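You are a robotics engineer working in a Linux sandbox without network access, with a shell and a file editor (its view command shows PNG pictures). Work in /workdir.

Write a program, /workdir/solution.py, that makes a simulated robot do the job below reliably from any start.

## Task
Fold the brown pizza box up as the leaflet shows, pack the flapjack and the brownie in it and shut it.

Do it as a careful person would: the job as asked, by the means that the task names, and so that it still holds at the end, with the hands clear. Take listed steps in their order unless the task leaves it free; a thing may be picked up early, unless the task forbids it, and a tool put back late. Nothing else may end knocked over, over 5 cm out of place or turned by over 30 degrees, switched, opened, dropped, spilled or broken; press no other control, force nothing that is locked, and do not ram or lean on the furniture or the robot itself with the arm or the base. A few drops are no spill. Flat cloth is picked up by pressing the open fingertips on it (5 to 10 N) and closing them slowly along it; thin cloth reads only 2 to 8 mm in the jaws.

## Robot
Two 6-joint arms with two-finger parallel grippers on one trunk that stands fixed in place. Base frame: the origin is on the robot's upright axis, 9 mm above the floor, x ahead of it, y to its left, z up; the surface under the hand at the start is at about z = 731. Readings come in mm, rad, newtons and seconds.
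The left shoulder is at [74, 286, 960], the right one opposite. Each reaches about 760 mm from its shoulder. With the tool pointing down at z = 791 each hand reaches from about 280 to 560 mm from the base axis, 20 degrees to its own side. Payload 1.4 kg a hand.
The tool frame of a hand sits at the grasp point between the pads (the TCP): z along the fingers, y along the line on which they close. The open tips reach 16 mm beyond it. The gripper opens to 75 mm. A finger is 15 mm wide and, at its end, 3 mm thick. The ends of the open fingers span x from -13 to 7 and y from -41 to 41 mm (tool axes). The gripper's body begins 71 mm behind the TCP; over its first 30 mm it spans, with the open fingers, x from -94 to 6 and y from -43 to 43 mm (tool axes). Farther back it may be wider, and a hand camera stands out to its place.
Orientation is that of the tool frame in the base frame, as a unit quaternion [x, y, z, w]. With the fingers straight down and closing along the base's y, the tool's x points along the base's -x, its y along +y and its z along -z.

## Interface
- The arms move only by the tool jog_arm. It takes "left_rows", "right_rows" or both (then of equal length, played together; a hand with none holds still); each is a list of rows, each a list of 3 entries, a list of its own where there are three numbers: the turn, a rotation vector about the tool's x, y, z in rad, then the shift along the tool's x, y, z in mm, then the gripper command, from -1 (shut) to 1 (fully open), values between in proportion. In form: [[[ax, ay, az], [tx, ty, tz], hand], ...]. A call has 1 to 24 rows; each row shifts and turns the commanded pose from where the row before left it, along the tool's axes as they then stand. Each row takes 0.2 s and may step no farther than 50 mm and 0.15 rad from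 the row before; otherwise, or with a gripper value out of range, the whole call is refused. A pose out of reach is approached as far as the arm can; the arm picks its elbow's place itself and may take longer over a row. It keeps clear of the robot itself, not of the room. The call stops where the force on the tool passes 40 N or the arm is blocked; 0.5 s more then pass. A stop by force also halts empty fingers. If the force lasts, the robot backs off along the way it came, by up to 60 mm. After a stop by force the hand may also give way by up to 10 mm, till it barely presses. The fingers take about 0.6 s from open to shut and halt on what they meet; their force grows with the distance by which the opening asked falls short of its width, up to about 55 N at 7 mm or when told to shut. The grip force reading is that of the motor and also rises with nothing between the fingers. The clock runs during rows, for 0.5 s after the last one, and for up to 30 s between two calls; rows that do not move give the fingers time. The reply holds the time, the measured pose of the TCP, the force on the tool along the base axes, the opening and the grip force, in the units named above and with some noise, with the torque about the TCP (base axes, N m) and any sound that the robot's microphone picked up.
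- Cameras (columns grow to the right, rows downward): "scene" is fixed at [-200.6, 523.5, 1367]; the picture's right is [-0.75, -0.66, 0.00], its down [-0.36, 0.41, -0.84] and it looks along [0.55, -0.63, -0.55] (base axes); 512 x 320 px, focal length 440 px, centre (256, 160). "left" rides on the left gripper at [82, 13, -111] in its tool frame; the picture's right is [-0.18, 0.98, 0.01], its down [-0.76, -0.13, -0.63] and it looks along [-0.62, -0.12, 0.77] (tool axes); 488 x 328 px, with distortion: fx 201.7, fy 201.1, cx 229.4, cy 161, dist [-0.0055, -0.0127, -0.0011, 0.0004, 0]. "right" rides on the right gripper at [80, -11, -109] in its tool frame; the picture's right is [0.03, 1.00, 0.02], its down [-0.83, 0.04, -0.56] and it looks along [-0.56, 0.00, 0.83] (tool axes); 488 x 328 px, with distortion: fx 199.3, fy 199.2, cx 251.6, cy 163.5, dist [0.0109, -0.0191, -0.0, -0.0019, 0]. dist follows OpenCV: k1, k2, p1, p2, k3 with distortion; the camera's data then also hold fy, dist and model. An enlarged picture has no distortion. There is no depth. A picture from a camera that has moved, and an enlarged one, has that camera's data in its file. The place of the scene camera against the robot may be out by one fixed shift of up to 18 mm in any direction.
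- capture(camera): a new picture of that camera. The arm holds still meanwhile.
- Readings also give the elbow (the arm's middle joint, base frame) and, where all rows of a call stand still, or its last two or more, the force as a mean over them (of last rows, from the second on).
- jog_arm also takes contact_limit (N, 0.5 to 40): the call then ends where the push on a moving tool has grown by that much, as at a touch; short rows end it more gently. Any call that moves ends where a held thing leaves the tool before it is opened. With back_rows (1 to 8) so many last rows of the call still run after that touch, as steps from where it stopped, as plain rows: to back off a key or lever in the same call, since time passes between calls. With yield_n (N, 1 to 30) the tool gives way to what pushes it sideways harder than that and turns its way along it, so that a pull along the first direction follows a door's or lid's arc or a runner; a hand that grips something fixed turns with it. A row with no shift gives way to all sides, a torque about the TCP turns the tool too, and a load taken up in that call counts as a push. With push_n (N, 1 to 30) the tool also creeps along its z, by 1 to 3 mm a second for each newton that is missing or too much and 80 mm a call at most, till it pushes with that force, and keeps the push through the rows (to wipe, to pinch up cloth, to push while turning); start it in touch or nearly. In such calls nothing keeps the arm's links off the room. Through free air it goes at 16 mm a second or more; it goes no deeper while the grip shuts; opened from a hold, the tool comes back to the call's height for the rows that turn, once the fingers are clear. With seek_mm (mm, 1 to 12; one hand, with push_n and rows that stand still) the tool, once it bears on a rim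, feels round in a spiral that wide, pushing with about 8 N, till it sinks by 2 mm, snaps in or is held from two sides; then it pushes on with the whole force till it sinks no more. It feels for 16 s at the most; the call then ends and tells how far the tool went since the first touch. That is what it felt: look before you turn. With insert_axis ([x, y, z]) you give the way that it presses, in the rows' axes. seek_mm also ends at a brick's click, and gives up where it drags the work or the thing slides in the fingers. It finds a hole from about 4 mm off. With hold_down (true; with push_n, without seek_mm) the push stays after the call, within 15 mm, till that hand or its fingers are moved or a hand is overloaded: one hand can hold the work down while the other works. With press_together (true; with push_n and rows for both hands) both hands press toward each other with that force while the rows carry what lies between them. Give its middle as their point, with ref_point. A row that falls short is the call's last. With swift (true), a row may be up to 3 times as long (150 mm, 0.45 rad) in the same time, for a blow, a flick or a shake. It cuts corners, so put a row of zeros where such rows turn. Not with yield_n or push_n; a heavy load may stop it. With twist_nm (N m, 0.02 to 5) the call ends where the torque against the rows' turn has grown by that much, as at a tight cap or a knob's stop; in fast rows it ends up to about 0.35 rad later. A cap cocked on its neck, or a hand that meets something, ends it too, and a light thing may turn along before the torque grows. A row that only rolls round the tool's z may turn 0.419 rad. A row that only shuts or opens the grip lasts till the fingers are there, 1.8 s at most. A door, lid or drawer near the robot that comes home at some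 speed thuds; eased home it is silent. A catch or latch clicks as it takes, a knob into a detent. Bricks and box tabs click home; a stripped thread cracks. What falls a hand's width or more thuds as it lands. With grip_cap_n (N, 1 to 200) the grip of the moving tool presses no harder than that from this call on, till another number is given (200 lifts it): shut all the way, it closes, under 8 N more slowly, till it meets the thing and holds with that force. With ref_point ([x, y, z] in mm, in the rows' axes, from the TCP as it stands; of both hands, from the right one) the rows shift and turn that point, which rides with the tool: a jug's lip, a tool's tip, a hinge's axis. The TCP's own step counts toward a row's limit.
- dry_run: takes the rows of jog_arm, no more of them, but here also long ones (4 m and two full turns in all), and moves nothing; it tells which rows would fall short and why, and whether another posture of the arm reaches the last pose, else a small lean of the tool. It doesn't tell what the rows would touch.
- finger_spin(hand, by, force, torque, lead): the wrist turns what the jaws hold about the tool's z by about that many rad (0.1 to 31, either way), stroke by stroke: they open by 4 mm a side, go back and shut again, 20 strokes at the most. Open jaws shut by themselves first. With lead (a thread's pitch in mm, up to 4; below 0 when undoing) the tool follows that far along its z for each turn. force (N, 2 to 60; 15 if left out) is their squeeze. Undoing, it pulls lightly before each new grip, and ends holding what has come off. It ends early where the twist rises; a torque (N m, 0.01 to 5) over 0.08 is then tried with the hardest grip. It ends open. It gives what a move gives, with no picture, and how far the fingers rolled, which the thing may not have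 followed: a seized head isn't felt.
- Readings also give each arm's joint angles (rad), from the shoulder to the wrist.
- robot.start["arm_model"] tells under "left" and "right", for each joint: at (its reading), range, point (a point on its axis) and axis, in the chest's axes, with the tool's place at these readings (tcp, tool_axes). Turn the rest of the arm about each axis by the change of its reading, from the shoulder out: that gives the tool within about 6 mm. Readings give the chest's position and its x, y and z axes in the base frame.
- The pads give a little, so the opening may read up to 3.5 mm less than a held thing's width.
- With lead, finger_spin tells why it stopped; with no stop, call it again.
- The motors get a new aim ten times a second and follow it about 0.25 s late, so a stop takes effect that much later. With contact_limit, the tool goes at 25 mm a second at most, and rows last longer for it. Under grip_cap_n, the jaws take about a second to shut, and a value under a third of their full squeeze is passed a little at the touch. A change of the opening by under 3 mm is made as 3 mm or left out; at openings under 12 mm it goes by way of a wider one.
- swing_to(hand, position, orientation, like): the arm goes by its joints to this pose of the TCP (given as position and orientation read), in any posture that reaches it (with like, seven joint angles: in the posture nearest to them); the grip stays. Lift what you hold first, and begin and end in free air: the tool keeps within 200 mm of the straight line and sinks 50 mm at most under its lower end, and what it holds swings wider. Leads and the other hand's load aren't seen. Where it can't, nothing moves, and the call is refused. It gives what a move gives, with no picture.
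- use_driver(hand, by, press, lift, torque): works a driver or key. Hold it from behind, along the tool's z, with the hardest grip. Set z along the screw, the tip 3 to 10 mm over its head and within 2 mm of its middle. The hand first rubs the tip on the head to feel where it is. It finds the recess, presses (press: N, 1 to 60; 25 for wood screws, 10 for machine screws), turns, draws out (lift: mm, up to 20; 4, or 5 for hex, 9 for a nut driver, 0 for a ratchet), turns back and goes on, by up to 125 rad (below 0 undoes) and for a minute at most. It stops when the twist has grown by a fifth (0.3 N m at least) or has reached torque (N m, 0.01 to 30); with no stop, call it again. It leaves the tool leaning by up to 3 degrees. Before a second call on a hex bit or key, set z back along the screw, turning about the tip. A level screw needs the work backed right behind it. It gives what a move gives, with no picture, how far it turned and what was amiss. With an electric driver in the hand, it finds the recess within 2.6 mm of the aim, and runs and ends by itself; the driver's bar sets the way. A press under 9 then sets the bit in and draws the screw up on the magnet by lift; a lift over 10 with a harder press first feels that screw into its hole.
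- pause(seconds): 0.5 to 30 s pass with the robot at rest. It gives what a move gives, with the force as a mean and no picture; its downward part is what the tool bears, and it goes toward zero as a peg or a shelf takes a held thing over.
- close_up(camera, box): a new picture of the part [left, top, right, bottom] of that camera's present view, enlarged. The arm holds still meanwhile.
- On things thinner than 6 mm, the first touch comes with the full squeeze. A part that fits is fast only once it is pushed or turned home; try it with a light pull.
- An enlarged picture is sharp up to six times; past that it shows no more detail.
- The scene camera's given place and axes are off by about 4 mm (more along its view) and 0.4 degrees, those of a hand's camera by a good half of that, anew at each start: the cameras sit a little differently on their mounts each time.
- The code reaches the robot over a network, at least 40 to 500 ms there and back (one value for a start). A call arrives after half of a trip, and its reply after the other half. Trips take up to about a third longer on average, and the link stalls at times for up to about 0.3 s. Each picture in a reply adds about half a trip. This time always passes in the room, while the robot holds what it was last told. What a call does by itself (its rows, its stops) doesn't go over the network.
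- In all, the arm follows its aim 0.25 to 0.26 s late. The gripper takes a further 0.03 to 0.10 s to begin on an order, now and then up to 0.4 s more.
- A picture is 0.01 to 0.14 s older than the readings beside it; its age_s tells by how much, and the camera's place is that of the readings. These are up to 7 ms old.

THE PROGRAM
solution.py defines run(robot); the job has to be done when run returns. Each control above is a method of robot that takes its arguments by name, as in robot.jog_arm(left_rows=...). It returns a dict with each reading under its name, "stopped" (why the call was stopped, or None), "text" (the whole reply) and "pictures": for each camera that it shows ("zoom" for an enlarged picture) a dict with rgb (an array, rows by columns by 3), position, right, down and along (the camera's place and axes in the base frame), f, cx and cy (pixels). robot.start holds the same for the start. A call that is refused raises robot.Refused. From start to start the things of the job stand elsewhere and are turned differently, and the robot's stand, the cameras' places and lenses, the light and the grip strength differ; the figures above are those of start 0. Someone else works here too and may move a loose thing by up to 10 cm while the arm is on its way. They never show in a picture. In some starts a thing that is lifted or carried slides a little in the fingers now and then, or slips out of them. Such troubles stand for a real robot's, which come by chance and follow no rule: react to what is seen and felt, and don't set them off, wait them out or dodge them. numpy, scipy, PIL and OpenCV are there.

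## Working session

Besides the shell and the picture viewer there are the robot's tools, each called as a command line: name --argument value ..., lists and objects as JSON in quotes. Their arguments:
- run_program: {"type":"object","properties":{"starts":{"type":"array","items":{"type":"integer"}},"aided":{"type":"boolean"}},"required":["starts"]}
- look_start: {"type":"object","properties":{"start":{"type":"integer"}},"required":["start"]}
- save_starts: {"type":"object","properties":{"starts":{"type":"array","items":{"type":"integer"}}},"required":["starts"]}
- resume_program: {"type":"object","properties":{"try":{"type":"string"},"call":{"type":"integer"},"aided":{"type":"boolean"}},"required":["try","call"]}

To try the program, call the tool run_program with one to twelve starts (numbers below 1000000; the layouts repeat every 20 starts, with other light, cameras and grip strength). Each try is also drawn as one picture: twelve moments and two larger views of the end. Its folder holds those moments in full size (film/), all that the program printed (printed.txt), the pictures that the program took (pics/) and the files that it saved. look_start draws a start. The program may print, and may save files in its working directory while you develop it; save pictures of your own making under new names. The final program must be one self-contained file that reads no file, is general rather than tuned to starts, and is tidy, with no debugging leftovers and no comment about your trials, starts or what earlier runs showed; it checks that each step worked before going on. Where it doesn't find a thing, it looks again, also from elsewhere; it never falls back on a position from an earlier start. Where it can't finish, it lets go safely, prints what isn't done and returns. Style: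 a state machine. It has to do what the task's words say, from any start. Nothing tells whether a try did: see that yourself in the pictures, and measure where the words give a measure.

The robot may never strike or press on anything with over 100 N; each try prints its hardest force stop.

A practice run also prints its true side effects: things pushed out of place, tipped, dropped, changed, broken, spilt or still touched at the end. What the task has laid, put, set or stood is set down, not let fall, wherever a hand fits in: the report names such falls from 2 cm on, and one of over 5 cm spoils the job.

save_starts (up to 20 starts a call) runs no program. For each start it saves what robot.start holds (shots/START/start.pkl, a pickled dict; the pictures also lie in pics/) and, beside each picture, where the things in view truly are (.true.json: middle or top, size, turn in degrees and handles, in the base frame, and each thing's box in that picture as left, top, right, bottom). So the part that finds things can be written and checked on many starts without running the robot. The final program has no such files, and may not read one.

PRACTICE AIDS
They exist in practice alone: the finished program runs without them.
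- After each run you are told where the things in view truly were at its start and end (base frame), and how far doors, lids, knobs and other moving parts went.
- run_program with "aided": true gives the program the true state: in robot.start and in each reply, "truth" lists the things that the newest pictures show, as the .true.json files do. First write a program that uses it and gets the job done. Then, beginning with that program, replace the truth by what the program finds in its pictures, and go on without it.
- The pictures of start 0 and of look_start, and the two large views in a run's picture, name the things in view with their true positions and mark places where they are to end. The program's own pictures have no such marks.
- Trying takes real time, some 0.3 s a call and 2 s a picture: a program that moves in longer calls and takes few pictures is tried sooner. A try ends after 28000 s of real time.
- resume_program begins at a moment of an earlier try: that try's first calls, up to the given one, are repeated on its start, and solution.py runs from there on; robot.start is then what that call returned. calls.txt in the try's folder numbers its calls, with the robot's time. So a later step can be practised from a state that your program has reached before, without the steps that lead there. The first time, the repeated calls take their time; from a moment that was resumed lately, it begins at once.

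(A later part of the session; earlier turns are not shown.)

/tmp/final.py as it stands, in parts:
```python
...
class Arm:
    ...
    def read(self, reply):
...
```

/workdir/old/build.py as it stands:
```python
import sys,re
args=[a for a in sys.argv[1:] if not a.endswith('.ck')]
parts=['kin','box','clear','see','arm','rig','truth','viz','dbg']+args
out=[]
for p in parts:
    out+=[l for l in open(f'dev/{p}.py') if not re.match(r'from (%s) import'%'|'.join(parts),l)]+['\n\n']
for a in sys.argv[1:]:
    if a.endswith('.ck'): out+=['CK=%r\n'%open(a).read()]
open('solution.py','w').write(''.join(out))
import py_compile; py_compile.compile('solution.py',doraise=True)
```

```bash
cd /workdir && grep -n "def pull_off_cloth" -A70 dev/*.py | head -130
```

```text
dev/fold.py:122:def pull_off_cloth(rig, along):
dev/fold.py-123-    """Pinches the cloth just beyond the blank's far edge and draws it off, while the other hand holds the blank.
dev/fold.py-124-    If the hand springs on as the cloth comes free, it brings the cloth back."""
dev/fold.py-125-    arm = rig.right
dev/fold.py-126-
dev/fold.py-127-    def at(option, out, height, opening, force=0):
dev/fold.py-128-        pose = pressing_pose(rig, (SIDE_END + out, along), *option, height)
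dev/fold.py-129-        return Way(pose, opening, -force * UP, 4, touch=("cloth",))
dev/fold.py-130-
dev/fold.py-131-    def plan(option):
dev/fold.py-132-        return [at(option, 8, 0, FULL_OPEN, 7), at(option, 62, 6, SHUT), at(option, 62, 100, FULL_OPEN)]
dev/fold.py-133-
dev/fold.py-134-    options = list(product((180, 160, 200, 140, 220), (0, 15, 30), (1, -1)))
dev/fold.py-135-    option = take_stand(rig, arm, plan, options, [(-45, 60), (-45, 120), (-100, 60)], 18)
dev/fold.py-136-    rig.go(arm, at(option, 8, 0, FULL_OPEN), at(option, 8, 0, FULL_OPEN, 7), grip_cap_n=30)
dev/fold.py-137-    rig.go(arm, *[at(option, 8, 0, opening, 7) for opening in (55, 35, 15, 0)], rest=4)
dev/fold.py-138-    tell(rig, 'cloth', arm)  #DEV
dev/fold.py-139-    rig.follow(arm, [at(option, out, 6, 0) for out in (14, 38, 56)], [rig.box()[:3, :3]] * 3,
dev/fold.py-140-               (0, -2, -1), (11, 2, 1), (1, 0, 0), 7)
dev/fold.py-141-    tell(rig, 'pulled', arm)  #DEV
dev/fold.py-142-    rig.go(arm, at(option, 48, 6, 0))
dev/fold.py-143-    rig.trim(arm, 4)
dev/fold.py-144-    tell(rig, 'back', arm)  #DEV
dev/fold.py-145-    rig.go(arm, at(option, 48, 6, FULL_OPEN), rest=4)
dev/fold.py-146-    rig.lift_off(arm, 100)
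dev/fold.py-147-    rig.lift_off(rig.left)
dev/fold.py-148-
dev/fold.py-149-
dev/fold.py-150-def pinch_side(rig, name, to):
dev/fold.py-151-    """Takes a standing side between the fingers, which sets it upright, with room to slide the box to a place.
dev/fold.py-152-    Gives the hand's poses here and there."""
dev/fold.py-153-    arm, out = rig.right, WALL * cos(min(rig.angles[name], 85)) + 12
dev/fold.py-154-
dev/fold.py-155-    def plan(stance):
dev/fold.py-156-        shift = lying(*to, TABLE) @ inverse(rig.box())
dev/fold.py-157-        here = [stance.way((out, height), stance.lean, out + 18, step=10, touch=(name,)) for height in (85, 30)]
dev/fold.py-158-        here.append(stance.way((1.5, 20), stance.lean, CARD, opening=SHUT, touch=(name,)))
dev/fold.py-159-        return here + [Way(shift @ way.pose, 36, on_box=True) for way in here[::2]]
dev/fold.py-160-
dev/fold.py-161-    stance = rig.choose(arm, plan, stances(rig, name, (0, -20, 20), (-2,)))
dev/fold.py-162-    approach(rig, arm, plan(stance)[0])
dev/fold.py-163-    _, astride, pinching, _, there = plan(stance)
dev/fold.py-164-    rig.expect({name: rig.angles[name] + 4})
dev/fold.py-165-    rig.go(arm, astride, grip_cap_n=200)
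dev/fold.py-166-    rig.trim(arm, 2)
dev/fold.py-167-    rig.go(arm, pinching, rest=3)
dev/fold.py-168-    return pinching.pose, there.pose
dev/fold.py-169-
dev/fold.py-170-
dev/fold.py-171-def carry_box(rig, to):
dev/fold.py-172-    """Takes the box by its standing far side and slides it to a place (x, y, yaw)."""
dev/fold.py-173-    arm, (here, there) = rig.right, pinch_side(rig, "side+", to)
dev/fold.py-174-    hold, raised = inverse(arm.pose()) @ rig.box(), frame(origin=4 * UP)
dev/fold.py-175-    rig.go(arm, Way(raised @ here, step=2), Way(raised @ there, step=5))
dev/fold.py-176-    rig.trim(arm, 2)
dev/fold.py-177-    moved = arm.pose() @ hold
dev/fold.py-178-    rig.box_moved(4, 0.03, [*moved[:2, 3], np.arctan2(moved[1, 0], moved[0, 0])])
dev/fold.py-179-    rig.go(arm, Way(there, step=2), Way(there, 36, step=4))
dev/fold.py-180-    rig.lift_off(arm)
dev/fold.py-181-
dev/fold.py-182-
dev/fold.py-183-def straighten(rig, name):
dev/fold.py-184-    """Holds a side that leans outward upright for a while."""
dev/fold.py-185-    arm, (here, _) = rig.right, pinch_side(rig, name, rig.places[-1])
dev/fold.py-186-    rig.trim(arm, 2)
dev/fold.py-187-    debug("straight", name, watch(rig))  #DEV
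dev/fold.py-188-    rig.wait(30)
dev/fold.py-189-    rig.go(arm, Way(here, 36, step=2))
dev/fold.py-190-    rig.lift_off(arm)
dev/fold.py-191-
dev/fold.py-192-
```

```bash
cd /workdir && python3 build.py final && python3 build.py final -o /tmp/final.py; python3 unused.py; awk 'length>120' /tmp/final.py | wc -l; wc -l solution.py; grep -n "DEV\|debug\|truth\|pickle\|open(\|tell(\|snap(" solution.py | head; python3 -c "import ast;ast.parse(open('solution.py').read())"; python3 -m pyflakes solution.py 2>&1 | head
```

```text
0
2346 solution.py
python3.13: No module named pyflakes
```

```bash
cd /workdir && sed -n 1,60p solution.py && echo ... && tail -n 330 solution.py
```

```text
"""Folds the brown pizza box as its leaflet shows, packs the flapjack and the brownie in it and shuts it.

The arms are soft and their readings are off, so both are first calibrated against the flat blank with their own
cameras. The state machine (class Job) then goes through the leaflet's steps. After each stroke the box is measured
in a picture, and a stroke that fell short is made again.
"""
import re
from collections import Counter, namedtuple
from contextlib import contextmanager, suppress
from functools import partial
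from itertools import islice, pairwise, product

import cv2
import numpy as np
from scipy import ndimage
from scipy.linalg import block_diag
from scipy.spatial import ConvexHull
from scipy.spatial.distance import cdist
from scipy.spatial.transform import Rotation


# ---- Poses and kinematics ----

JOINTS = [0, 1, 3, 4, 5, 6]


def cos(degrees):
    return np.cos(np.radians(degrees))


def sin(degrees):
    return np.sin(np.radians(degrees))


def polar(radius, degrees):
    return radius * np.array([cos(degrees), sin(degrees)])


def turn(vector):
    """Rotation matrix of a rotation vector."""
    return cv2.Rodrigues(np.asarray(vector, float))[0]


def turn_vector(matrix):
    return Rotation.from_matrix(matrix).as_rotvec()


def frame(rotation=np.eye(3), origin=(0, 0, 0)):
    T = np.eye(4)
    T[:3, :3], T[:3, 3] = rotation, origin
    return T


def about(point, axis, angle):
    """Rigid turn about a line."""
    R = turn(np.asarray(axis) * angle)
    return frame(R, point - R @ point)


def inverse(T):
...
                return None
            top = seen if score > 0.45 else top
    return None


def find_bars(rig, packed):
    """Frames of the top faces of both bars, the one nearer to the box first. So many should be in it by now."""
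    def new(top):
        return all(np.abs(apply(inverse(bar), top[:3, 3])[:2] / BAR[:2]).max() > 0.8 for bar in bars)

    arm, bars = rig.left, []
    box, board = rig.box()[:2, 3], rig.things["board"].pose[:2, 3]
    spots = [box + (0, 20)] * (packed > 0) + [board, (box + board) / 2, box + (20, 0)]
    for picture in overviews(rig, arm, spots + [board + polar(120, way) for way in (0, 180, 90, -90)], 300):
        for top, score in bars_around(rig, picture, apply(arm.pose(), arm.lens[:3, 3] + 300 * SIGHT), 152)[:6]:
            seen = bar_from_near(rig, top) if score > 0.34 and new(top) else None
            if seen is not None and new(seen):
                bars.append(seen)
            if len(bars) == 2:
                return sorted(bars, key=lambda bar: np.linalg.norm(bar[:2, 3] - box))
    raise Trouble("%s not to be seen" % ("one bar is" if bars else "the bars are"))


def lies_in(rig, bar, slot, slack):
    """Whether no corner of a bar is farther beside its place in the box than that, or where the flap goes."""
    corners = apply(inverse(rig.box()) @ bar, BAR_CORNERS)
    return (np.abs(corners[:, :2] - (slot, -6)) < (BAR[1] / 2 + slack, FLOOR_V - 6)).all()


def bars_show(rig):
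    """Whether a bar is to be seen in the box, from above its front."""
    picture = overview(rig, rig.left, apply(rig.box(), [(0, 50, 0), (0, 0, 0)])[:, :2], 280)
    tops = [rig.box() @ lying(slot, -2, np.pi / 2, CARD + BAR[2]) for slot in SLOTS]
    scores = [fit_bar(picture, rig.left.pose() @ rig.left.lens, top, (6, 4, 0.5, 0.04))[1] for top in tops]
    return max(scores) > 0.48


def bar_way(bar, end, tilt, lift=0.0, opening=None, step=14):
    """The fingertips on both sides of a bar's middle, a little above its foot."""
    R = turn([0, 0, end * np.pi]) @ turn([0, np.radians(tilt), 0]) @ DOWNWARD
    return Way(bar @ frame(R, (lift + 6 - BAR[2]) * UP - R @ (TIP - [3, 0, 0])), opening, step=step,
               touch=("board", "cloth", "side+", "side-"))


def pack_bar(rig, slot, bar):
    """Takes a bar gently by its sides and sets it down in the box."""
    arm = rig.left

    def goal(turned):
        return rig.box() @ lying(slot, -2, (turned + 0.5) * np.pi, CARD + BAR[2])

    def over(top, end, tilt, opening=None):
        return bar_way(top, end, tilt, TABLE + 94 - top[2, 3], opening)

    def plan(option):
        tilt, end, turned = option
        tops = (bar, blend(bar, goal(turned), 0.5), goal(turned))
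        return [over(top, end, tilt, 62) for top in tops] + [bar_way(top, end, tilt, 0, 62) for top in tops[::2]]

    def seen_again():
        picture = take_picture(rig, arm)
        top, score = fit_bar(picture, arm.pose() @ arm.lens, bar, (1, 2.5, 0.5, 0.02))
        if score < 0.25:
            raise Trouble("the bar is no longer there")
        return top

    def set_down(top):
        rig.go(arm, over(top, end, tilt), bar_way(top, end, tilt, 12))
        rig.trim(arm, 1.5)
        rig.go(arm, bar_way(top, end, tilt, -1.5, step=3))
        arm.holding = False
        rig.go(arm, bar_way(top, end, tilt, -1.5, 62, 50), rest=4)
        rig.lift_off(arm)

    tilt, end, turned = rig.choose(arm, plan, list(product((0, 4, 8, 12, -8, 18, 24, -20), (0, 1), (0, 1))))
    rig.hover(arm, bar_way(bar, end, tilt, 0, FULL_OPEN), 80)
    bar = seen_again()
    rig.go(arm, bar_way(bar, end, tilt, 22, 68))
    rig.trim(arm, 1.5)
    seen_again()
    rig.go(arm, bar_way(bar, end, tilt, 0, step=4))
    rig.trim(arm, 1.5)
    rig.go(arm, bar_way(bar, end, tilt, 0, 0, 50), rest=5, grip_cap_n=SOFT_GRIP)
    if abs(arm.width - BAR[1]) > 11:
        raise Trouble("the fingers have missed the bar")
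    arm.holding = True
    try:
        rig.go(arm, bar_way(bar, end, tilt, 8, step=4), over(bar, end, tilt))
        set_down(goal(turned))
    except Trouble:
        rig.wait(2)
        if abs(arm.width - BAR[1]) < 11:
            rig.lift_off(arm, 72)
            set_down(bar)
        raise
    finally:
        arm.holding = False


# ---- The job ----

MOST_TURNS = 36
EASY_MOVES = 4

# Where the box's floor (x, y, yaw) leaves the hands most room for each kind of work, and what is far from there.
FLAT_SPOT, WALLS_SPOT, LID_SPOT, PACK_SPOT = (350, -170, 0), (378, -160, 0.05), (372, -80, 0.09), (355, -60, 0.05)
FAR = np.array([15, 50, 0.1])

# For each panel that is bent over: where along it a hand may work, and where the other one may hold.
GRIPS = {
    "side+": ((-30, -55), [(-45, 60)]),
    "side-": ((-30, -55), [(25, 60), (0, 75)]),
    "wing+": ((25, 0), [(-45, -195), (-45, -175), (-20, -185), (-20, -170)]),
    "wing-": ((25, 0, -20), [(35, -180), (15, -170), (0, -175)]),
    "flap": ((0, 25), [(-35, -200), (-35, -185), (-20, -185), (0, -185)]),
}


class Job:
    """The state machine. A state goes by what was last measured: it gives True if its step is done, and otherwise
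    makes one stroke toward that and measures again."""

    def __init__(self, robot):
        self.rig = Rig(robot)
        self.nearest, self.strokes, self.choices = None, Counter(), {}
        self.state, self.turns, self.upset, self.pressed_home = 0, 0, False, False

    STATES = (
        ("survey", "find the box and the board"),
        ("free", "get the blank clear of the cloth"),
        ("sides", "fold up the sides"),
        ("ears", "fold in the ears"),
        ("front_wall", "fold up the front wall"),
        ("inner_wall", "roll in the inner wall and lock its tabs"),
        ("lid_edges", "fold up the lid's wings and flap"),
        ("back_wall", "fold up the back wall"),
        ("pack", "pack the flapjack and the brownie"),
        ("shut", "shut the lid"),
    )

    @property
    def failures(self):
        """A step that did not work, a refused call, or a fit that has no solution."""
        return Trouble, self.rig.robot.Refused, ValueError

    def run(self):
        while self.state < len(self.STATES) and self.turns < MOST_TURNS:
            self.turns += 1
            try:
                if self.upset:
                    self.recover()
                if getattr(self, self.STATES[self.state][0])():
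                    self.state, self.turns = self.state + 1, 0
            except self.failures as trouble:
                print("While trying to %s: %s" % (self.STATES[self.state][1], trouble))
                self.upset = True
        self.finish()

    def recover(self):
        for arm in self.rig.arms:
            self.rig.back_out(arm)
        if self.state:
            inspect(self.rig, self.rig.right)
        self.upset = False

    def finish(self):
        for move, arm in product((self.rig.back_out, self.rig.park)[not self.upset:], self.rig.arms):
            try:
                move(arm)
            except self.failures as trouble:
                print("While clearing the hands: %s" % trouble)
        undone = [words for _, words in self.STATES[self.state:]]
        print("Not done: %s." % "; ".join(undone) if undone else "The box is folded, packed and shut.")

    # Helpers of the states

    def roomier_place(self, stroke, slide, spot):
        """A place near the spot with clearly more room for a stroke, if that is needed and the box can get there.
        Its floor never comes much nearer to the table's edge than the blank lay."""
        rig, here = self.rig, self.rig.places[-1]
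        worth = 3 if self.strokes["move", self.state] < EASY_MOVES else 9
        best, least, tried = None, rig.rehearse(stroke, here) - worth, [here]
        yaws = np.radians(np.arange(-24, 17, 4)) if slide is carry_box else here[2:]
        places = np.array(list(product(range(300, 421, 10), range(-260, -39, 20), yaws)))
        for place in places[np.linalg.norm((places - spot) / FAR, axis=1).argsort()]:
            if least < (2 if best is None else 3) or len(tried) > 30:
                break
            new = np.linalg.norm((place - tried) / FAR, axis=1).min() > 0.9
            if new and place[0] > self.nearest + 55 and rig.squeeze(place) < min(least - 1, 8):
                tried.append(place)
                lack = rig.rehearse(stroke, place) + rig.squeeze(place)
                if lack < least and rig.rehearse(partial(slide, rig, place), here) < 8:
                    best, least = place, lack
        return best

    def work(self, spot, looker, stroke, *arguments):
        """Makes a stroke, measures what it did and gives its answer. Where the hands lack room for it,
        the box is moved instead."""
        rig, kind, stroke = self.rig, (stroke, *arguments[:1]), partial(stroke, self.rig, *arguments)
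        rig.chosen = self.choices.setdefault(kind, Counter())
        slide = carry_box if rig.angles["side+"] > 60 else drag_box
        place, answer = self.roomier_place(stroke, slide, spot), None
        if place is None:
            self.strokes[kind] += 1
            answer = stroke()
        else:
            self.strokes["move", self.state] += 1
            slide(rig, place)
        inspect(rig, looker if place is None else rig.right)
        return answer

    def pry(self, spot, name, to_angle):
        self.work(spot, self.rig.right, pry_up, name, to_angle)

    def stands(self, spot, name, least, angles, dwells):
        """Gives whether a panel rests at least this steeply, and else bends it, farther and longer each time."""
        rig, bends = self.rig, self.strokes[bend_over, name]
        if rig.angles[name] >= least - 2 * np.clip(bends - 1, 0, 4):
            return True
        if rig.angles[name] < 10:
            self.pry(spot, name, 42)
        else:
            nth = min(bends, len(angles) - 1) if rig.angles[name] > 0.6 * least else 0
            self.work(spot, rig.right, bend_over, name, *GRIPS[name], angles[nth], dwells[nth])
        return False

    # States

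    def survey(self):
        rig = self.rig
        find_box(rig)
        calibrate(rig, rig.right)
        calibrate(rig, rig.left)
        rig.things = find_things(rig)
        self.nearest = apply(rig.box(), [(-SIDE_END, v, 0) for v in (-EAR_V, EAR_V)])[:, 0].min()
        return True

    def free(self):
        rig, here = self.rig, self.rig.places[-1]
        if rig.gaps_at(here).get("cloth", np.inf) < -4 and self.strokes[drag_box] < 3:
            self.strokes[drag_box] += 1
            drag_box(rig, here - 42 * rig.box()[:3, 0])
        else:
            along = cloth_on_blank(rig) if self.strokes[drag_box] and self.turns < 7 else None
            if along is None:
                return True
            pull_off_cloth(rig, along)
        inspect(rig, rig.right)
        return False

    def sides(self):
        return all(self.stands(spot, name, 76, (147, 150), (60, 150))
                   for spot, name in ((FLAT_SPOT, "side+"), (WALLS_SPOT, "side-")))

    def ears(self):
        rig = self.rig
        for name in ("back ear+", "back ear-", "front ear+", "front ear-"):
            if rig.angles[name] < 66:
                arm = rig.right if "back" in name else rig.left
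                self.work(WALLS_SPOT, arm, tuck_ear, name, arm, min(146 + 7 * self.strokes[tuck_ear, name], 160))
                return False
        return True

    def front_wall(self):
        rig = self.rig
        if rig.angles["front"] > 38:
            return True
        if Stance(rig, "front").on_edge(front_shape(rig), 0)[1] < 10:
            self.pry(WALLS_SPOT, "inner", 52)
        else:
            self.work(WALLS_SPOT, rig.left, raise_front)
        return False

    def inner_wall(self):
        rig = self.rig
        if rig.angles["front"] > 72 and sum(front_shape(rig)) > 230:
            rig.lock(LOCKED)
            return True
        if sum(front_shape(rig)[1:]) > 80:
            self.work(LID_SPOT, rig.left, unroll_front)
            return False
        if not (self.ears() and self.front_wall()):
            return False
        for name in ("side+", "side-"):
            if rig.angles[name] < 78 and self.strokes[straighten, name] <= self.strokes[roll_and_lock,]:
                self.work(LID_SPOT, rig.right, straighten, name)
                return False
        self.work(LID_SPOT, rig.left, roll_and_lock)
        return False

    def lid_edges(self):
        return (all(self.stands(LID_SPOT, name, 89, (158, 161, 168), (10, 20, 60)) for name in ("wing+", "wing-"))
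                and self.stands(LID_SPOT, "flap", 50, (120, 132, 144), (0, 0, 0)))

    def back_wall(self):
        rig = self.rig
        if rig.angles["back"] > 22:
            return True
        self.work(LID_SPOT, rig.left, lift_lid if lid_end(rig)[1] < 30 else raise_back)
        return False

    def pack(self):
        rig = self.rig
        packed = sum(self.strokes[pack_bar, slot] for slot in SLOTS)
        rig.things["board"] = find_board(rig)
        bars, slack = find_bars(rig, packed), 9 + 2 * max(packed - 2, 0)
        loose = [bar for bar in bars if not any(lies_in(rig, bar, slot, slack) for slot in SLOTS)]
        if not loose:
            return True
        other = bars[1] if loose[0] is bars[0] else bars[0]
        free = max(SLOTS, key=lambda slot: np.linalg.norm(apply(rig.box(), (slot, 0, 0)) - other[:3, 3]))
        self.work(PACK_SPOT, rig.left, pack_bar, free, loose[0])
        return False

    def shut(self):
        rig = self.rig
        level = rig.angles["back"] > 75 and abs(rig.angles["back"] + rig.angles["lid"] - 182) < 3.6
        if level and (self.pressed_home or self.strokes[shut_lid,] > 2) and not bars_show(rig):
            if self.strokes[press_ridge]:
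                return True
            self.strokes[press_ridge] += 1
            press_ridge(rig)
            inspect(rig, rig.left)
        elif self.back_wall():
            self.pressed_home = self.work(LID_SPOT, rig.left, shut_lid)
        return False


def run(robot):
    Job(robot).run()
```

```bash
cd /workdir && cat > /tmp/undef.py <<'E'
import dis, builtins, types, importlib.util, ast, re
spec = importlib.util.spec_from_file_location("sol", "/workdir/solution.py"); m = importlib.util.module_from_spec(spec); spec.loader.exec_module(m)
src = open("/workdir/solution.py").read()
code = compile(src, "solution.py", "exec")
def walk(c):
    yield c
    for k in c.co_consts:
        if isinstance(k, types.CodeType): yield from walk(k)
bad = set()
for c in walk(code):
    for i in dis.get_instructions(c):
        if i.opname in ("LOAD_GLOBAL",) and not hasattr(m, i.argval) and not hasattr(builtins, i.argval):
            bad.add((c.co_name, i.argval))
print("undefined globals:", bad)
tree = ast.parse(src)
stored = {n.attr for n in ast.walk(tree) if isinstance(n, ast.Attribute) and isinstance(n.ctx, ast.Store)}
defs = {n.name for n in ast.walk(tree) if isinstance(n, (ast.FunctionDef, ast.ClassDef))}
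cls = {t.id for n in ast.walk(tree) if isinstance(n, ast.ClassDef) for b in n.body if isinstance(b, ast.Assign) for t in b.targets if isinstance(t, ast.Name)}
miss = {n.attr for n in ast.walk(tree) if isinstance(n, ast.Attribute) and isinstance(n.ctx, ast.Load) and isinstance(n.value, ast.Name) and n.value.id in ("self", "rig", "arm", "way", "stance") and n.attr not in stored | defs | cls}
print("attributes never set:", miss)
print([l for l in src.splitlines() if "#" in l and not l.startswith("# ----")])
E
python3 /tmp/undef.py; cp solution.py old/final_077.py
```

```text
undefined globals: set()
attributes never set: {'name', '_replace', 'facing', 'lean', 'tilt', 'along'}
['# The blank, in mm, lying flat: u runs across it, v toward its front, from the middle of its floor.', 'DRAG = np.array([7, 21, 15, 13, 15, 15]) * 1e-3         # rad by which friction lets each joint trail', 'STIFFNESS = np.array([80, 80, 80, 10, 10, 10]) * 1e3    # N mm / rad', "# An arm's unknown errors: foot turn and shift, joint zeros, sag under weight, play, hand turn and shift.", "TABLE = 740.0       # the table's height by definition; the true one shows in the arms' fitted errors", 'RAISED = np.array([0.17, 1.3, 1.25])        # shoulder, elbow and wrist with the hand high above everything', 'FINE_STEP = np.array([0.022, 0.022, 0.022, 0.05, 0.05, 0.1])    # rad of each joint that move the hand by 1 cm', 'MOST_STRAIN = 0.42      # rad by which a joint can be held back before its motor gives up', '    # Motion', '    # Planning', "SIGHT = np.array([-0.3, 0.0, 0.954])        # from a hand's camera into the free part of its picture", 'CREASE_MOMENT = 200.0       # N mm that it takes to bend a long crease', 'SHUT, TIGHT, LOOSE = 1.0, 9.3, 12.5         # openings; the last two are for the double front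 wall', "HEEL = np.array([-94.0, 0.0, -71.0])        # the corner of the gripper's body", "SLOTS = (35.0, -35.0)       # where the bars' middles go, across the box", "# Where the box's floor (x, y, yaw) leaves the hands most room for each kind of work, and what is far from there.", '# For each panel that is bent over: where along it a hand may work, and where the other one may hold.', '    # Helpers of the states', '    # States']
```

run_program --starts '[200,202,205,207,209,211,213,214,216,217,218,219]'

```text
start 200: the program ran to its end; ended at 2674 s after 1876 calls; force stops 0; side effects: none; picture: runs/077_start200/film.png
truly, at the start (base frame, mm): brown pizza box middle [324.0, -229.0, 733.0], turned 166.0 degrees; flapjack middle [310.0, 154.0, 752.0], turned 110.0 degrees; brown pizza box inside top [324.0, -231.0, 734.0], turned 166.0 degrees; brownie middle [377.0, 212.0, 752.0], turned -80.0 degrees; brown pizza box left side middle [432.0, -256.0, 733.0], turned to 0.0 degrees (shut 90.0, open 0.0); brown pizza box back wall middle [297.0, -342.0, 733.0], turned to -0.0 degrees (shut 90.0, open 0.0); brown pizza box left back ear middle [404.0, -368.0, 733.0], turned to 0.0 degrees (shut 90.0, open 0.0); tray bake board middle [329.0, 182.0, 737.0], turned -68.0 degrees; brown pizza box right front ear middle [245.0, -89.0, 733.0], turned to -0.0 degrees (shut 90.0, open 0.0); brown pizza box inner wall middle [365.0, -64.0, 733.0], turned to 0.0 degrees (shut 90.0, open 0.0); brown pizza box front wall middle [352.0, -117.0, 733.0], turned to -0.0 degrees (shut 90.0, open 0.0); brown pizza box left front ear middle [460.0, -142.0, 733.0], turned to -0.0 degrees (shut 90.0, open 0.0); brown pizza box right side middle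 [217.0, -203.0, 733.0], turned to 0.0 degrees (shut 90.0, open 0.0); brown pizza box wall top middle [359.0, -90.0, 733.0], turned to -0.0 degrees (shut 90.0, open 0.0); brown pizza box right back ear middle [190.0, -315.0, 733.0], turned to 0.0 degrees (shut 90.0, open 0.0); brown pizza box lid middle [270.0, -449.0, 733.0], turned to 0.0 degrees (shut 90.0, open 0.0)
truly, at the end (base frame, mm): brown pizza box middle [399.0, -78.0, 733.0], turned 178.0 degrees; brown pizza box inside top [399.0, -79.0, 734.0], turned 178.0 degrees; tray bake board middle [329.0, 182.0, 737.0], turned -68.0 degrees; brown pizza box back wall middle [395.0, -170.0, 757.0], turned to 87.5 degrees (shut 90.0, open 0.0); box leaflet middle [593.0, -484.0, 864.0], turned -96.0 degrees; brown pizza box lid middle [398.0, -85.0, 778.0], turned to 94.5 degrees (shut 90.0, open 0.0); brown pizza box right lid wing middle [318.0, -79.0, 759.0], turned to 95.8 degrees (shut 90.0, open 0.0); brown pizza box right side middle [312.0, -74.0, 757.0], turned to 89.5 degrees (shut 90.0, open 0.0); brown pizza box left side middle [485.0, -81.0, 757.0], turned to 89.5 degrees (shut 90.0, open 0.0); brown pizza box wall top middle [402.0, 11.0, 781.0], turned to 88.8 degrees (shut 90.0, open 0.0); brown pizza box front wall middle [403.0, 14.0, 757.0], turned to 89.5 degrees (shut 90.0, open 0.0); brown pizza box inner wall middle [402.0, 7.0, 757.0], turned to 91.7 degrees (shut 90.0, open 0.0); yellow t-shirt middle [589.0, -100.0, 763.0], its own corners (two of the hem, then the upper outer ends) [[510.0, -98.0, 733.0], [582.0, -95.0, 733.0], [630.0, -202.0, 732.0], [541.0, -19.0, 732.0]], the middle of its top edge [671.0, -129.0, 736.0], 21% lying open; brown pizza box left front ear middle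 [460.0, 8.0, 757.0], turned to 89.6 degrees (shut 90.0, open 0.0)
truly, parts that move: brown pizza box left side turns from 90 (shut) to 0 (open) degrees: 0 at the start, 0 to 135 on the way, 89.5 at the end; brown pizza box back wall turns from 90 (shut) to 0 (open) degrees: -0 at the start, -4.9 to 90.5 on the way, 87.5 at the end; brown pizza box left back ear turns from 90 (shut) to 0 (open) degrees: 0 at the start, -1.5 to 146.9 on the way, 89.4 at the end; brown pizza box right front ear turns from 90 (shut) to 0 (open) degrees: -0 at the start, -0.6 to 152.7 on the way, 89.7 at the end; brown pizza box inner wall turns from 90 (shut) to 0 (open) degrees: 0 at the start, -0.1 to 125.6 on the way, 91.7 at the end; brown pizza box front wall turns from 90 (shut) to 0 (open) degrees: -0 at the start, -0.2 to 91 on the way, 89.5 at the end; brown pizza box left front ear turns from 90 (shut) to 0 (open) degrees: -0 at the start, -1.5 to 139.5 on the way, 89.6 at the end; brown pizza box right side turns from 90 (shut) to 0 (open) degrees: 0 at the start, 0 to 139.5 on the way, 89.5 at the end
The box is folded, packed and shut.

start 202: the program ran to its end; ended at 2659 s after 1777 calls; force stops 1, the hardest at 40 N; side effects: none; picture: runs/077_start202/film.png
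truly, at the start (base frame, mm): brown pizza box middle [313.0, -177.0, 744.0], turned -175.0 degrees; flapjack middle [279.0, 183.0, 763.0], turned 92.0 degrees; brown pizza box inside top [313.0, -178.0, 745.0], turned -175.0 degrees; brownie middle [364.0, 166.0, 763.0], turned 86.0 degrees; tray bake board middle [318.0, 190.0, 748.0], turned -97.0 degrees; brown pizza box front wall middle [303.0, -61.0, 744.0], turned to -0.0 degrees (shut 90.0, open 0.0); brown pizza box wall top middle [300.0, -34.0, 744.0], turned to -0.0 degrees (shut 90.0, open 0.0); brown pizza box inner wall middle [298.0, -7.0, 744.0], turned to 0.0 degrees (shut 90.0, open 0.0); brown pizza box left front ear middle [413.0, -50.0, 744.0], turned to -0.0 degrees (shut 90.0, open 0.0); brown pizza box left side middle [423.0, -167.0, 744.0], turned to 0.0 degrees (shut 90.0, open 0.0); brown pizza box right front ear middle [192.0, -69.0, 744.0], turned to -0.0 degrees (shut 90.0, open 0.0); brown pizza box right side middle [202.0, -186.0, 744.0], turned to 0.0 degrees (shut 90.0, open 0.0); brown pizza box back wall middle [323.0, -292.0, 744.0], turned to -0.0 degrees (shut 90.0, open 0.0); brown pizza box left back ear middle [433.0, -282.0, 744.0], turned to 0.0 degrees (shut 90.0, open 0.0); brown pizza box right back ear middle [213.0, -301.0, 744.0], turned to 0.0 degrees (shut 90.0, open 0.0); yellow t-shirt middle [597.0, -60.0, 774.0], its own corners (two of the hem, then the upper outer ends) [[518.0, -66.0, 744.0], [590.0, -57.0, 744.0], [648.0, -158.0, 744.0], [541.0, 16.0, 744.0]], the middle of its top edge [681.0, -82.0, 747.0], 21% lying open
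truly, at the end (base frame, mm): brown pizza box middle [367.0, -83.0, 744.0], turned -174.0 degrees; brown pizza box inside top [367.0, -84.0, 745.0], turned -174.0 degrees; brownie middle [403.0, -79.0, 755.0], turned 96.0 degrees; brown pizza box back wall middle [376.0, -175.0, 768.0], turned to 87.5 degrees (shut 90.0, open 0.0); tray bake board middle [318.0, 190.0, 748.0], turned -97.0 degrees; brown pizza box lid middle [368.0, -90.0, 789.0], turned to 94.6 degrees (shut 90.0, open 0.0); box leaflet middle [635.0, -445.0, 875.0], turned -89.0 degrees; brown pizza box right lid wing middle [287.0, -95.0, 770.0], turned to 94.3 degrees (shut 90.0, open 0.0); brown pizza box right side middle [281.0, -91.0, 768.0], turned to 89.6 degrees (shut 90.0, open 0.0); brown pizza box left side middle [453.0, -74.0, 768.0], turned to 89.6 degrees (shut 90.0, open 0.0); brown pizza box wall top middle [358.0, 5.0, 792.0], turned to 89.0 degrees (shut 90.0, open 0.0); brown pizza box inner wall middle [359.0, 2.0, 768.0], turned to 91.5 degrees (shut 90.0, open 0.0); brown pizza box front wall middle [358.0, 9.0, 768.0], turned to 89.5 degrees (shut 90.0, open 0.0); brown pizza box left front ear middle [415.0, 11.0, 768.0], turned to 89.6 degrees (shut 90.0, open 0.0)
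truly, parts that move: brown pizza box front wall turns from 90 (shut) to 0 (open) degrees: -0 at the start, -0.1 to 93.2 on the way, 89.5 at the end; brown pizza box wall top turns from 90 (shut) to 0 (open) degrees: -0 at the start, -0 to 89 on the way, 89 at the end; brown pizza box inner wall turns from 90 (shut) to 0 (open) degrees: 0 at the start, -0.1 to 122.1 on the way, 91.5 at the end; brown pizza box left front ear turns from 90 (shut) to 0 (open) degrees: -0 at the start, -1.8 to 145.3 on the way, 89.6 at the end; brown pizza box left side turns from 90 (shut) to 0 (open) degrees: 0 at the start, 0 to 135.2 on the way, 89.6 at the end; brown pizza box right front ear turns from 90 (shut) to 0 (open) degrees: -0 at the start, -10.3 to 142 on the way, 89.6 at the end; brown pizza box right side turns from 90 (shut) to 0 (open) degrees: 0 at the start, 0 to 139.4 on the way, 89.6 at the end; brown pizza box back wall turns from 90 (shut) to 0 (open) degrees: -0 at the start, -1.2 to 90.5 on the way, 87.5 at the end
While trying to fold up the sides: a move was cut short: stopped in row 2 (right hand): the force on the tool passed its limit at 40 N (the readings are from after the stop); the commanded pose is now the measured one
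While trying to fold in the ears: a hand would come too near to the robot
The box is folded, packed and shut.

start 205: the program ran to its end; ended at 2369 s after 1536 calls; force stops 0; side effects: none; picture: runs/077_start205/film.png
truly, at the start (base frame, mm): brown pizza box middle [394.0, -174.0, 748.0], turned -169.0 degrees; flapjack middle [276.0, 184.0, 767.0], turned 91.0 degrees; brown pizza box inside top [394.0, -176.0, 750.0], turned -169.0 degrees; brownie middle [376.0, 166.0, 767.0], turned 90.0 degrees; tray bake board middle [326.0, 164.0, 752.0], turned -94.0 degrees; brown pizza box inner wall middle [363.0, -7.0, 748.0], turned to 0.0 degrees (shut 90.0, open 0.0); brown pizza box wall top middle [368.0, -34.0, 748.0], turned to -0.0 degrees (shut 90.0, open 0.0); brown pizza box right side middle [285.0, -195.0, 748.0], turned to 0.0 degrees (shut 90.0, open 0.0); brown pizza box front wall middle [373.0, -61.0, 748.0], turned to -0.0 degrees (shut 90.0, open 0.0); brown pizza box right front ear middle [264.0, -79.0, 748.0], turned to -0.0 degrees (shut 90.0, open 0.0); brown pizza box right back ear middle [306.0, -308.0, 748.0], turned to 0.0 degrees (shut 90.0, open 0.0); brown pizza box left front ear middle [481.0, -39.0, 748.0], turned to -0.0 degrees (shut 90.0, open 0.0); brown pizza box back wall middle [415.0, -288.0, 748.0], turned to -0.0 degrees (shut 90.0, open 0.0); brown pizza box left side middle [503.0, -154.0, 748.0], turned to 0.0 degrees (shut 90.0, open 0.0); brown pizza box right lid wing middle [337.0, -418.0, 748.0], turned to 0.0 degrees (shut 90.0, open 0.0); brown pizza box left back ear middle [523.0, -267.0, 748.0], turned to 0.0 degrees (shut 90.0, open 0.0)
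truly, at the end (base frame, mm): brown pizza box middle [374.0, -74.0, 748.0], turned -174.0 degrees; brown pizza box inside top [374.0, -76.0, 750.0], turned -174.0 degrees; brown pizza box right back ear middle [324.0, -169.0, 773.0], turned to 89.5 degrees (shut 90.0, open 0.0); brown pizza box back wall middle [384.0, -166.0, 773.0], turned to 89.1 degrees (shut 90.0, open 0.0); tray bake board middle [326.0, 164.0, 752.0], turned -94.0 degrees; brown pizza box lid middle [375.0, -80.0, 793.0], turned to 93.0 degrees (shut 90.0, open 0.0); brown pizza box right lid wing middle [295.0, -86.0, 775.0], turned to 97.2 degrees (shut 90.0, open 0.0); brown pizza box right side middle [288.0, -83.0, 773.0], turned to 89.4 degrees (shut 90.0, open 0.0); box leaflet middle [663.0, -456.0, 880.0], turned -89.0 degrees; brown pizza box left side middle [460.0, -66.0, 773.0], turned to 89.4 degrees (shut 90.0, open 0.0); brown pizza box wall top middle [365.0, 14.0, 796.0], turned to 89.8 degrees (shut 90.0, open 0.0); brown pizza box front wall middle [365.0, 17.0, 773.0], turned to 89.5 degrees (shut 90.0, open 0.0); brown pizza box inner wall middle [365.0, 10.0, 773.0], turned to 90.7 degrees (shut 90.0, open 0.0); brown pizza box right front ear middle [308.0, 8.0, 773.0], turned to 89.6 degrees (shut 90.0, open 0.0); brown pizza box lid flap middle [366.0, 6.0, 770.0], turned to 85.4 degrees (shut 90.0, open 0.0)
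truly, parts that move: brown pizza box inner wall turns from 90 (shut) to 0 (open) degrees: 0 at the start, -0.1 to 124.7 on the way, 90.7 at the end; brown pizza box wall top turns from 90 (shut) to 0 (open) degrees: -0 at the start, -0 to 89.9 on the way, 89.8 at the end; brown pizza box right side turns from 90 (shut) to 0 (open) degrees: 0 at the start, 0 to 137.9 on the way, 89.4 at the end; brown pizza box front wall turns from 90 (shut) to 0 (open) degrees: -0 at the start, -0.1 to 93 on the way, 89.5 at the end; brown pizza box right front ear turns from 90 (shut) to 0 (open) degrees: -0 at the start, -7 to 144.7 on the way, 89.6 at the end; brown pizza box right back ear turns from 90 (shut) to 0 (open) degrees: 0 at the start, -6.9 to 143.9 on the way, 89.5 at the end; brown pizza box left front ear turns from 90 (shut) to 0 (open) degrees: -0 at the start, -3.3 to 149.3 on the way, 89.6 at the end; brown pizza box back wall turns from 90 (shut) to 0 (open) degrees: -0 at the start, -0.2 to 90.5 on the way, 89.1 at the end
The box is folded, packed and shut.

start 207: the program ran to its end; ended at 2662 s after 1752 calls; force stops 1, the hardest at 44 N; side effects: none; picture: runs/077_start207/film.png
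truly, at the start (base frame, mm): brown pizza box middle [353.0, -199.0, 741.0], turned 154.0 degrees; flapjack middle [320.0, 155.0, 759.0], turned 88.0 degrees; brown pizza box inside top [352.0, -200.0, 743.0], turned 154.0 degrees; brownie middle [398.0, 92.0, 759.0], turned -120.0 degrees; brown pizza box right side middle [253.0, -151.0, 741.0], turned to -0.0 degrees (shut 90.0, open 0.0); brown pizza box right back ear middle [203.0, -254.0, 741.0], turned to 0.1 degrees (shut 90.0, open 0.0); brown pizza box right front ear middle [304.0, -45.0, 742.0], turned to -0.0 degrees (shut 90.0, open 0.0); brown pizza box back wall middle [302.0, -303.0, 741.0], turned to 0.1 degrees (shut 90.0, open 0.0); brown pizza box front wall middle [403.0, -94.0, 742.0], turned to -0.1 degrees (shut 90.0, open 0.0); brown pizza box wall top middle [415.0, -70.0, 742.0], turned to -0.0 degrees (shut 90.0, open 0.0); brown pizza box left side middle [452.0, -247.0, 741.0], turned to 0.0 degrees (shut 90.0, open 0.0); brown pizza box inner wall middle [427.0, -46.0, 742.0], turned to -0.0 degrees (shut 90.0, open 0.0); brown pizza box left back ear middle [402.0, -350.0, 741.0], turned to -0.0 degrees (shut 90.0, open 0.0); brown pizza box left front ear middle [503.0, -141.0, 742.0], turned to 1.4 degrees (shut 90.0, open 0.0); brown pizza box right lid wing middle [162.0, -361.0, 741.0], turned to 0.0 degrees (shut 90.0, open 0.0); brown pizza box lid middle [254.0, -402.0, 741.0], turned to 0.2 degrees (shut 90.0, open 0.0)
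truly, at the end (base frame, mm): brown pizza box middle [347.0, -92.0, 741.0], turned -176.0 degrees; brown pizza box inside top [347.0, -94.0, 742.0], turned -176.0 degrees; brownie middle [381.0, -89.0, 752.0], turned -85.0 degrees; brown pizza box back wall middle [354.0, -185.0, 765.0], turned to 87.5 degrees (shut 90.0, open 0.0); brown pizza box right back ear middle [294.0, -185.0, 765.0], turned to 89.4 degrees (shut 90.0, open 0.0); box leaflet middle [591.0, -541.0, 872.0], turned -89.0 degrees; brown pizza box lid middle [348.0, -100.0, 785.0], turned to 94.6 degrees (shut 90.0, open 0.0); tray bake board middle [370.0, 126.0, 744.0], turned -104.0 degrees; brown pizza box right lid wing middle [268.0, -103.0, 767.0], turned to 98.5 degrees (shut 90.0, open 0.0); brown pizza box right side middle [261.0, -99.0, 765.0], turned to 89.6 degrees (shut 90.0, open 0.0); brown pizza box left side middle [434.0, -86.0, 765.0], turned to 89.5 degrees (shut 90.0, open 0.0); yellow t-shirt middle [615.0, -171.0, 767.0], its own corners (two of the hem, then the upper outer ends) [[525.0, -145.0, 741.0], [615.0, -181.0, 741.0], [662.0, -277.0, 740.0], [573.0, -83.0, 740.0]], the middle of its top edge [702.0, -204.0, 744.0], 22% lying open; brown pizza box wall top middle [340.0, -4.0, 789.0], turned to 88.8 degrees (shut 90.0, open 0.0); brown pizza box lid flap middle [341.0, -12.0, 763.0], turned to 83.5 degrees (shut 90.0, open 0.0); brown pizza box inner wall middle [341.0, -7.0, 765.0], turned to 91.7 degrees (shut 90.0, open 0.0); brown pizza box right front ear middle [283.0, -9.0, 765.0], turned to 89.6 degrees (shut 90.0, open 0.0)
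truly, parts that move: brown pizza box right side turns from 90 (shut) to 0 (open) degrees: -0 at the start, -0 to 141.3 on the way, 89.6 at the end; brown pizza box right back ear turns from 90 (shut) to 0 (open) degrees: 0.1 at the start, -14.2 to 155.8 on the way, 89.4 at the end; brown pizza box right front ear turns from 90 (shut) to 0 (open) degrees: -0 at the start, -14.2 to 143.6 on the way, 89.6 at the end; brown pizza box back wall turns from 90 (shut) to 0 (open) degrees: 0.1 at the start, -9.8 to 90.5 on the way, 87.5 at the end; brown pizza box front wall turns from 90 (shut) to 0 (open) degrees: -0.1 at the start, -0.1 to 90.8 on the way, 89.5 at the end; brown pizza box wall top turns from 90 (shut) to 0 (open) degrees: -0 at the start, -0.6 to 89.2 on the way, 88.8 at the end; brown pizza box left side turns from 90 (shut) to 0 (open) degrees: 0 at the start, 0 to 136.6 on the way, 89.5 at the end; brown pizza box inner wall turns from 90 (shut) to 0 (open) degrees: -0 at the start, -0.1 to 125.4 on the way, 91.7 at the end
While trying to fold up the front wall: a move was cut short: stopped in row 11 (right hand): the force on the tool passed its limit at 44 N (the readings are from after the stop); the commanded pose is now the measured one
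The box is folded, packed and shut.

start 209: the program ran to its end; ended at 2324 s after 1579 calls; force stops 0; side effects: none; picture: runs/077_start209/film.png
truly, at the start (base frame, mm): brown pizza box middle [367.0, -165.0, 742.0], turned 173.0 degrees; flapjack middle [423.0, 169.0, 761.0], turned 75.0 degrees; brown pizza box inside top [367.0, -167.0, 744.0], turned 173.0 degrees; brownie middle [338.0, 215.0, 761.0], turned -106.0 degrees; brown pizza box right side middle [257.0, -151.0, 742.0], turned to 0.0 degrees (shut 90.0, open 0.0); brown pizza box right back ear middle [243.0, -265.0, 742.0], turned to 0.0 degrees (shut 90.0, open 0.0); brown pizza box right front ear middle [272.0, -35.0, 742.0], turned to -0.0 degrees (shut 90.0, open 0.0); brown pizza box back wall middle [353.0, -280.0, 742.0], turned to -0.0 degrees (shut 90.0, open 0.0); brown pizza box front wall middle [382.0, -50.0, 742.0], turned to -0.0 degrees (shut 90.0, open 0.0); brown pizza box wall top middle [385.0, -23.0, 742.0], turned to -0.0 degrees (shut 90.0, open 0.0); brown pizza box left side middle [477.0, -179.0, 742.0], turned to 0.0 degrees (shut 90.0, open 0.0); brown pizza box inner wall middle [388.0, 4.0, 742.0], turned to 0.0 degrees (shut 90.0, open 0.0); brown pizza box left back ear middle [462.0, -293.0, 742.0], turned to 0.0 degrees (shut 90.0, open 0.0); brown pizza box left front ear middle [492.0, -62.0, 742.0], turned to -0.0 degrees (shut 90.0, open 0.0); brown pizza box right lid wing middle [239.0, -380.0, 742.0], turned to 0.0 degrees (shut 90.0, open 0.0); brown pizza box lid middle [339.0, -389.0, 742.0], turned to 0.0 degrees (shut 90.0, open 0.0)
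truly, at the end (base frame, mm): brown pizza box middle [362.0, -70.0, 742.0], turned -176.0 degrees; brown pizza box inside top [363.0, -72.0, 744.0], turned -176.0 degrees; brown pizza box right back ear middle [310.0, -163.0, 767.0], turned to 89.4 degrees (shut 90.0, open 0.0); brown pizza box back wall middle [369.0, -162.0, 767.0], turned to 87.5 degrees (shut 90.0, open 0.0); tray bake board middle [384.0, 174.0, 746.0], turned -115.0 degrees; brown pizza box lid middle [363.0, -77.0, 787.0], turned to 94.6 degrees (shut 90.0, open 0.0); brown pizza box right lid wing middle [283.0, -81.0, 769.0], turned to 96.7 degrees (shut 90.0, open 0.0); brown pizza box right side middle [276.0, -77.0, 767.0], turned to 89.6 degrees (shut 90.0, open 0.0); box leaflet middle [683.0, -459.0, 874.0], turned -87.0 degrees; brown pizza box left side middle [449.0, -63.0, 767.0], turned to 89.6 degrees (shut 90.0, open 0.0); brown pizza box wall top middle [356.0, 18.0, 791.0], turned to 89.8 degrees (shut 90.0, open 0.0); brown pizza box front wall middle [355.0, 21.0, 767.0], turned to 89.5 degrees (shut 90.0, open 0.0); brown pizza box inner wall middle [356.0, 15.0, 767.0], turned to 90.7 degrees (shut 90.0, open 0.0); brown pizza box right front ear middle [298.0, 14.0, 767.0], turned to 89.6 degrees (shut 90.0, open 0.0); brown pizza box lid flap middle [356.0, 10.0, 764.0], turned to 83.5 degrees (shut 90.0, open 0.0)
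truly, parts that move: brown pizza box right side turns from 90 (shut) to 0 (open) degrees: 0 at the start, 0 to 140.9 on the way, 89.6 at the end; brown pizza box right back ear turns from 90 (shut) to 0 (open) degrees: 0 at the start, -13.2 to 146.1 on the way, 89.4 at the end; brown pizza box right front ear turns from 90 (shut) to 0 (open) degrees: -0 at the start, -13.3 to 143 on the way, 89.6 at the end; brown pizza box back wall turns from 90 (shut) to 0 (open) degrees: -0 at the start, -5.1 to 90.5 on the way, 87.5 at the end; brown pizza box front wall turns from 90 (shut) to 0 (open) degrees: -0 at the start, -0.4 to 93.9 on the way, 89.5 at the end; brown pizza box wall top turns from 90 (shut) to 0 (open) degrees: -0 at the start, -0.1 to 89.8 on the way, 89.8 at the end; brown pizza box left side turns from 90 (shut) to 0 (open) degrees: 0 at the start, 0 to 136.6 on the way, 89.6 at the end; brown pizza box inner wall turns from 90 (shut) to 0 (open) degrees: 0 at the start, -0.1 to 122.2 on the way, 90.7 at the end
The box is folded, packed and shut.

start 211: the program ran to its end; ended at 2280 s after 1564 calls; force stops 0; side effects: none; picture: runs/077_start211/film.png
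truly, at the start (base frame, mm): brown pizza box middle [322.0, -188.0, 748.0], turned -179.0 degrees; flapjack middle [405.0, 179.0, 767.0], turned -80.0 degrees; brown pizza box inside top [322.0, -190.0, 750.0], turned -179.0 degrees; brownie middle [319.0, 189.0, 767.0], turned -95.0 degrees; brown pizza box inner wall middle [318.0, -18.0, 748.0], turned to 0.0 degrees (shut 90.0, open 0.0); tray bake board middle [352.0, 195.0, 752.0], turned -94.0 degrees; brown pizza box wall top middle [319.0, -45.0, 748.0], turned to -0.0 degrees (shut 90.0, open 0.0); brown pizza box right side middle [211.0, -190.0, 748.0], turned to 0.0 degrees (shut 90.0, open 0.0); brown pizza box front wall middle [319.0, -72.0, 748.0], turned to -0.0 degrees (shut 90.0, open 0.0); brown pizza box right front ear middle [209.0, -73.0, 748.0], turned to -0.0 degrees (shut 90.0, open 0.0); brown pizza box left side middle [432.0, -186.0, 748.0], turned to 0.0 degrees (shut 90.0, open 0.0); brown pizza box back wall middle [324.0, -304.0, 748.0], turned to -0.0 degrees (shut 90.0, open 0.0); brown pizza box left front ear middle [430.0, -69.0, 748.0], turned to -0.0 degrees (shut 90.0, open 0.0); brown pizza box right back ear middle [213.0, -305.0, 748.0], turned to 0.0 degrees (shut 90.0, open 0.0); brown pizza box left back ear middle [434.0, -301.0, 748.0], turned to 0.0 degrees (shut 90.0, open 0.0); brown pizza box lid middle [326.0, -414.0, 748.0], turned to 0.0 degrees (shut 90.0, open 0.0)
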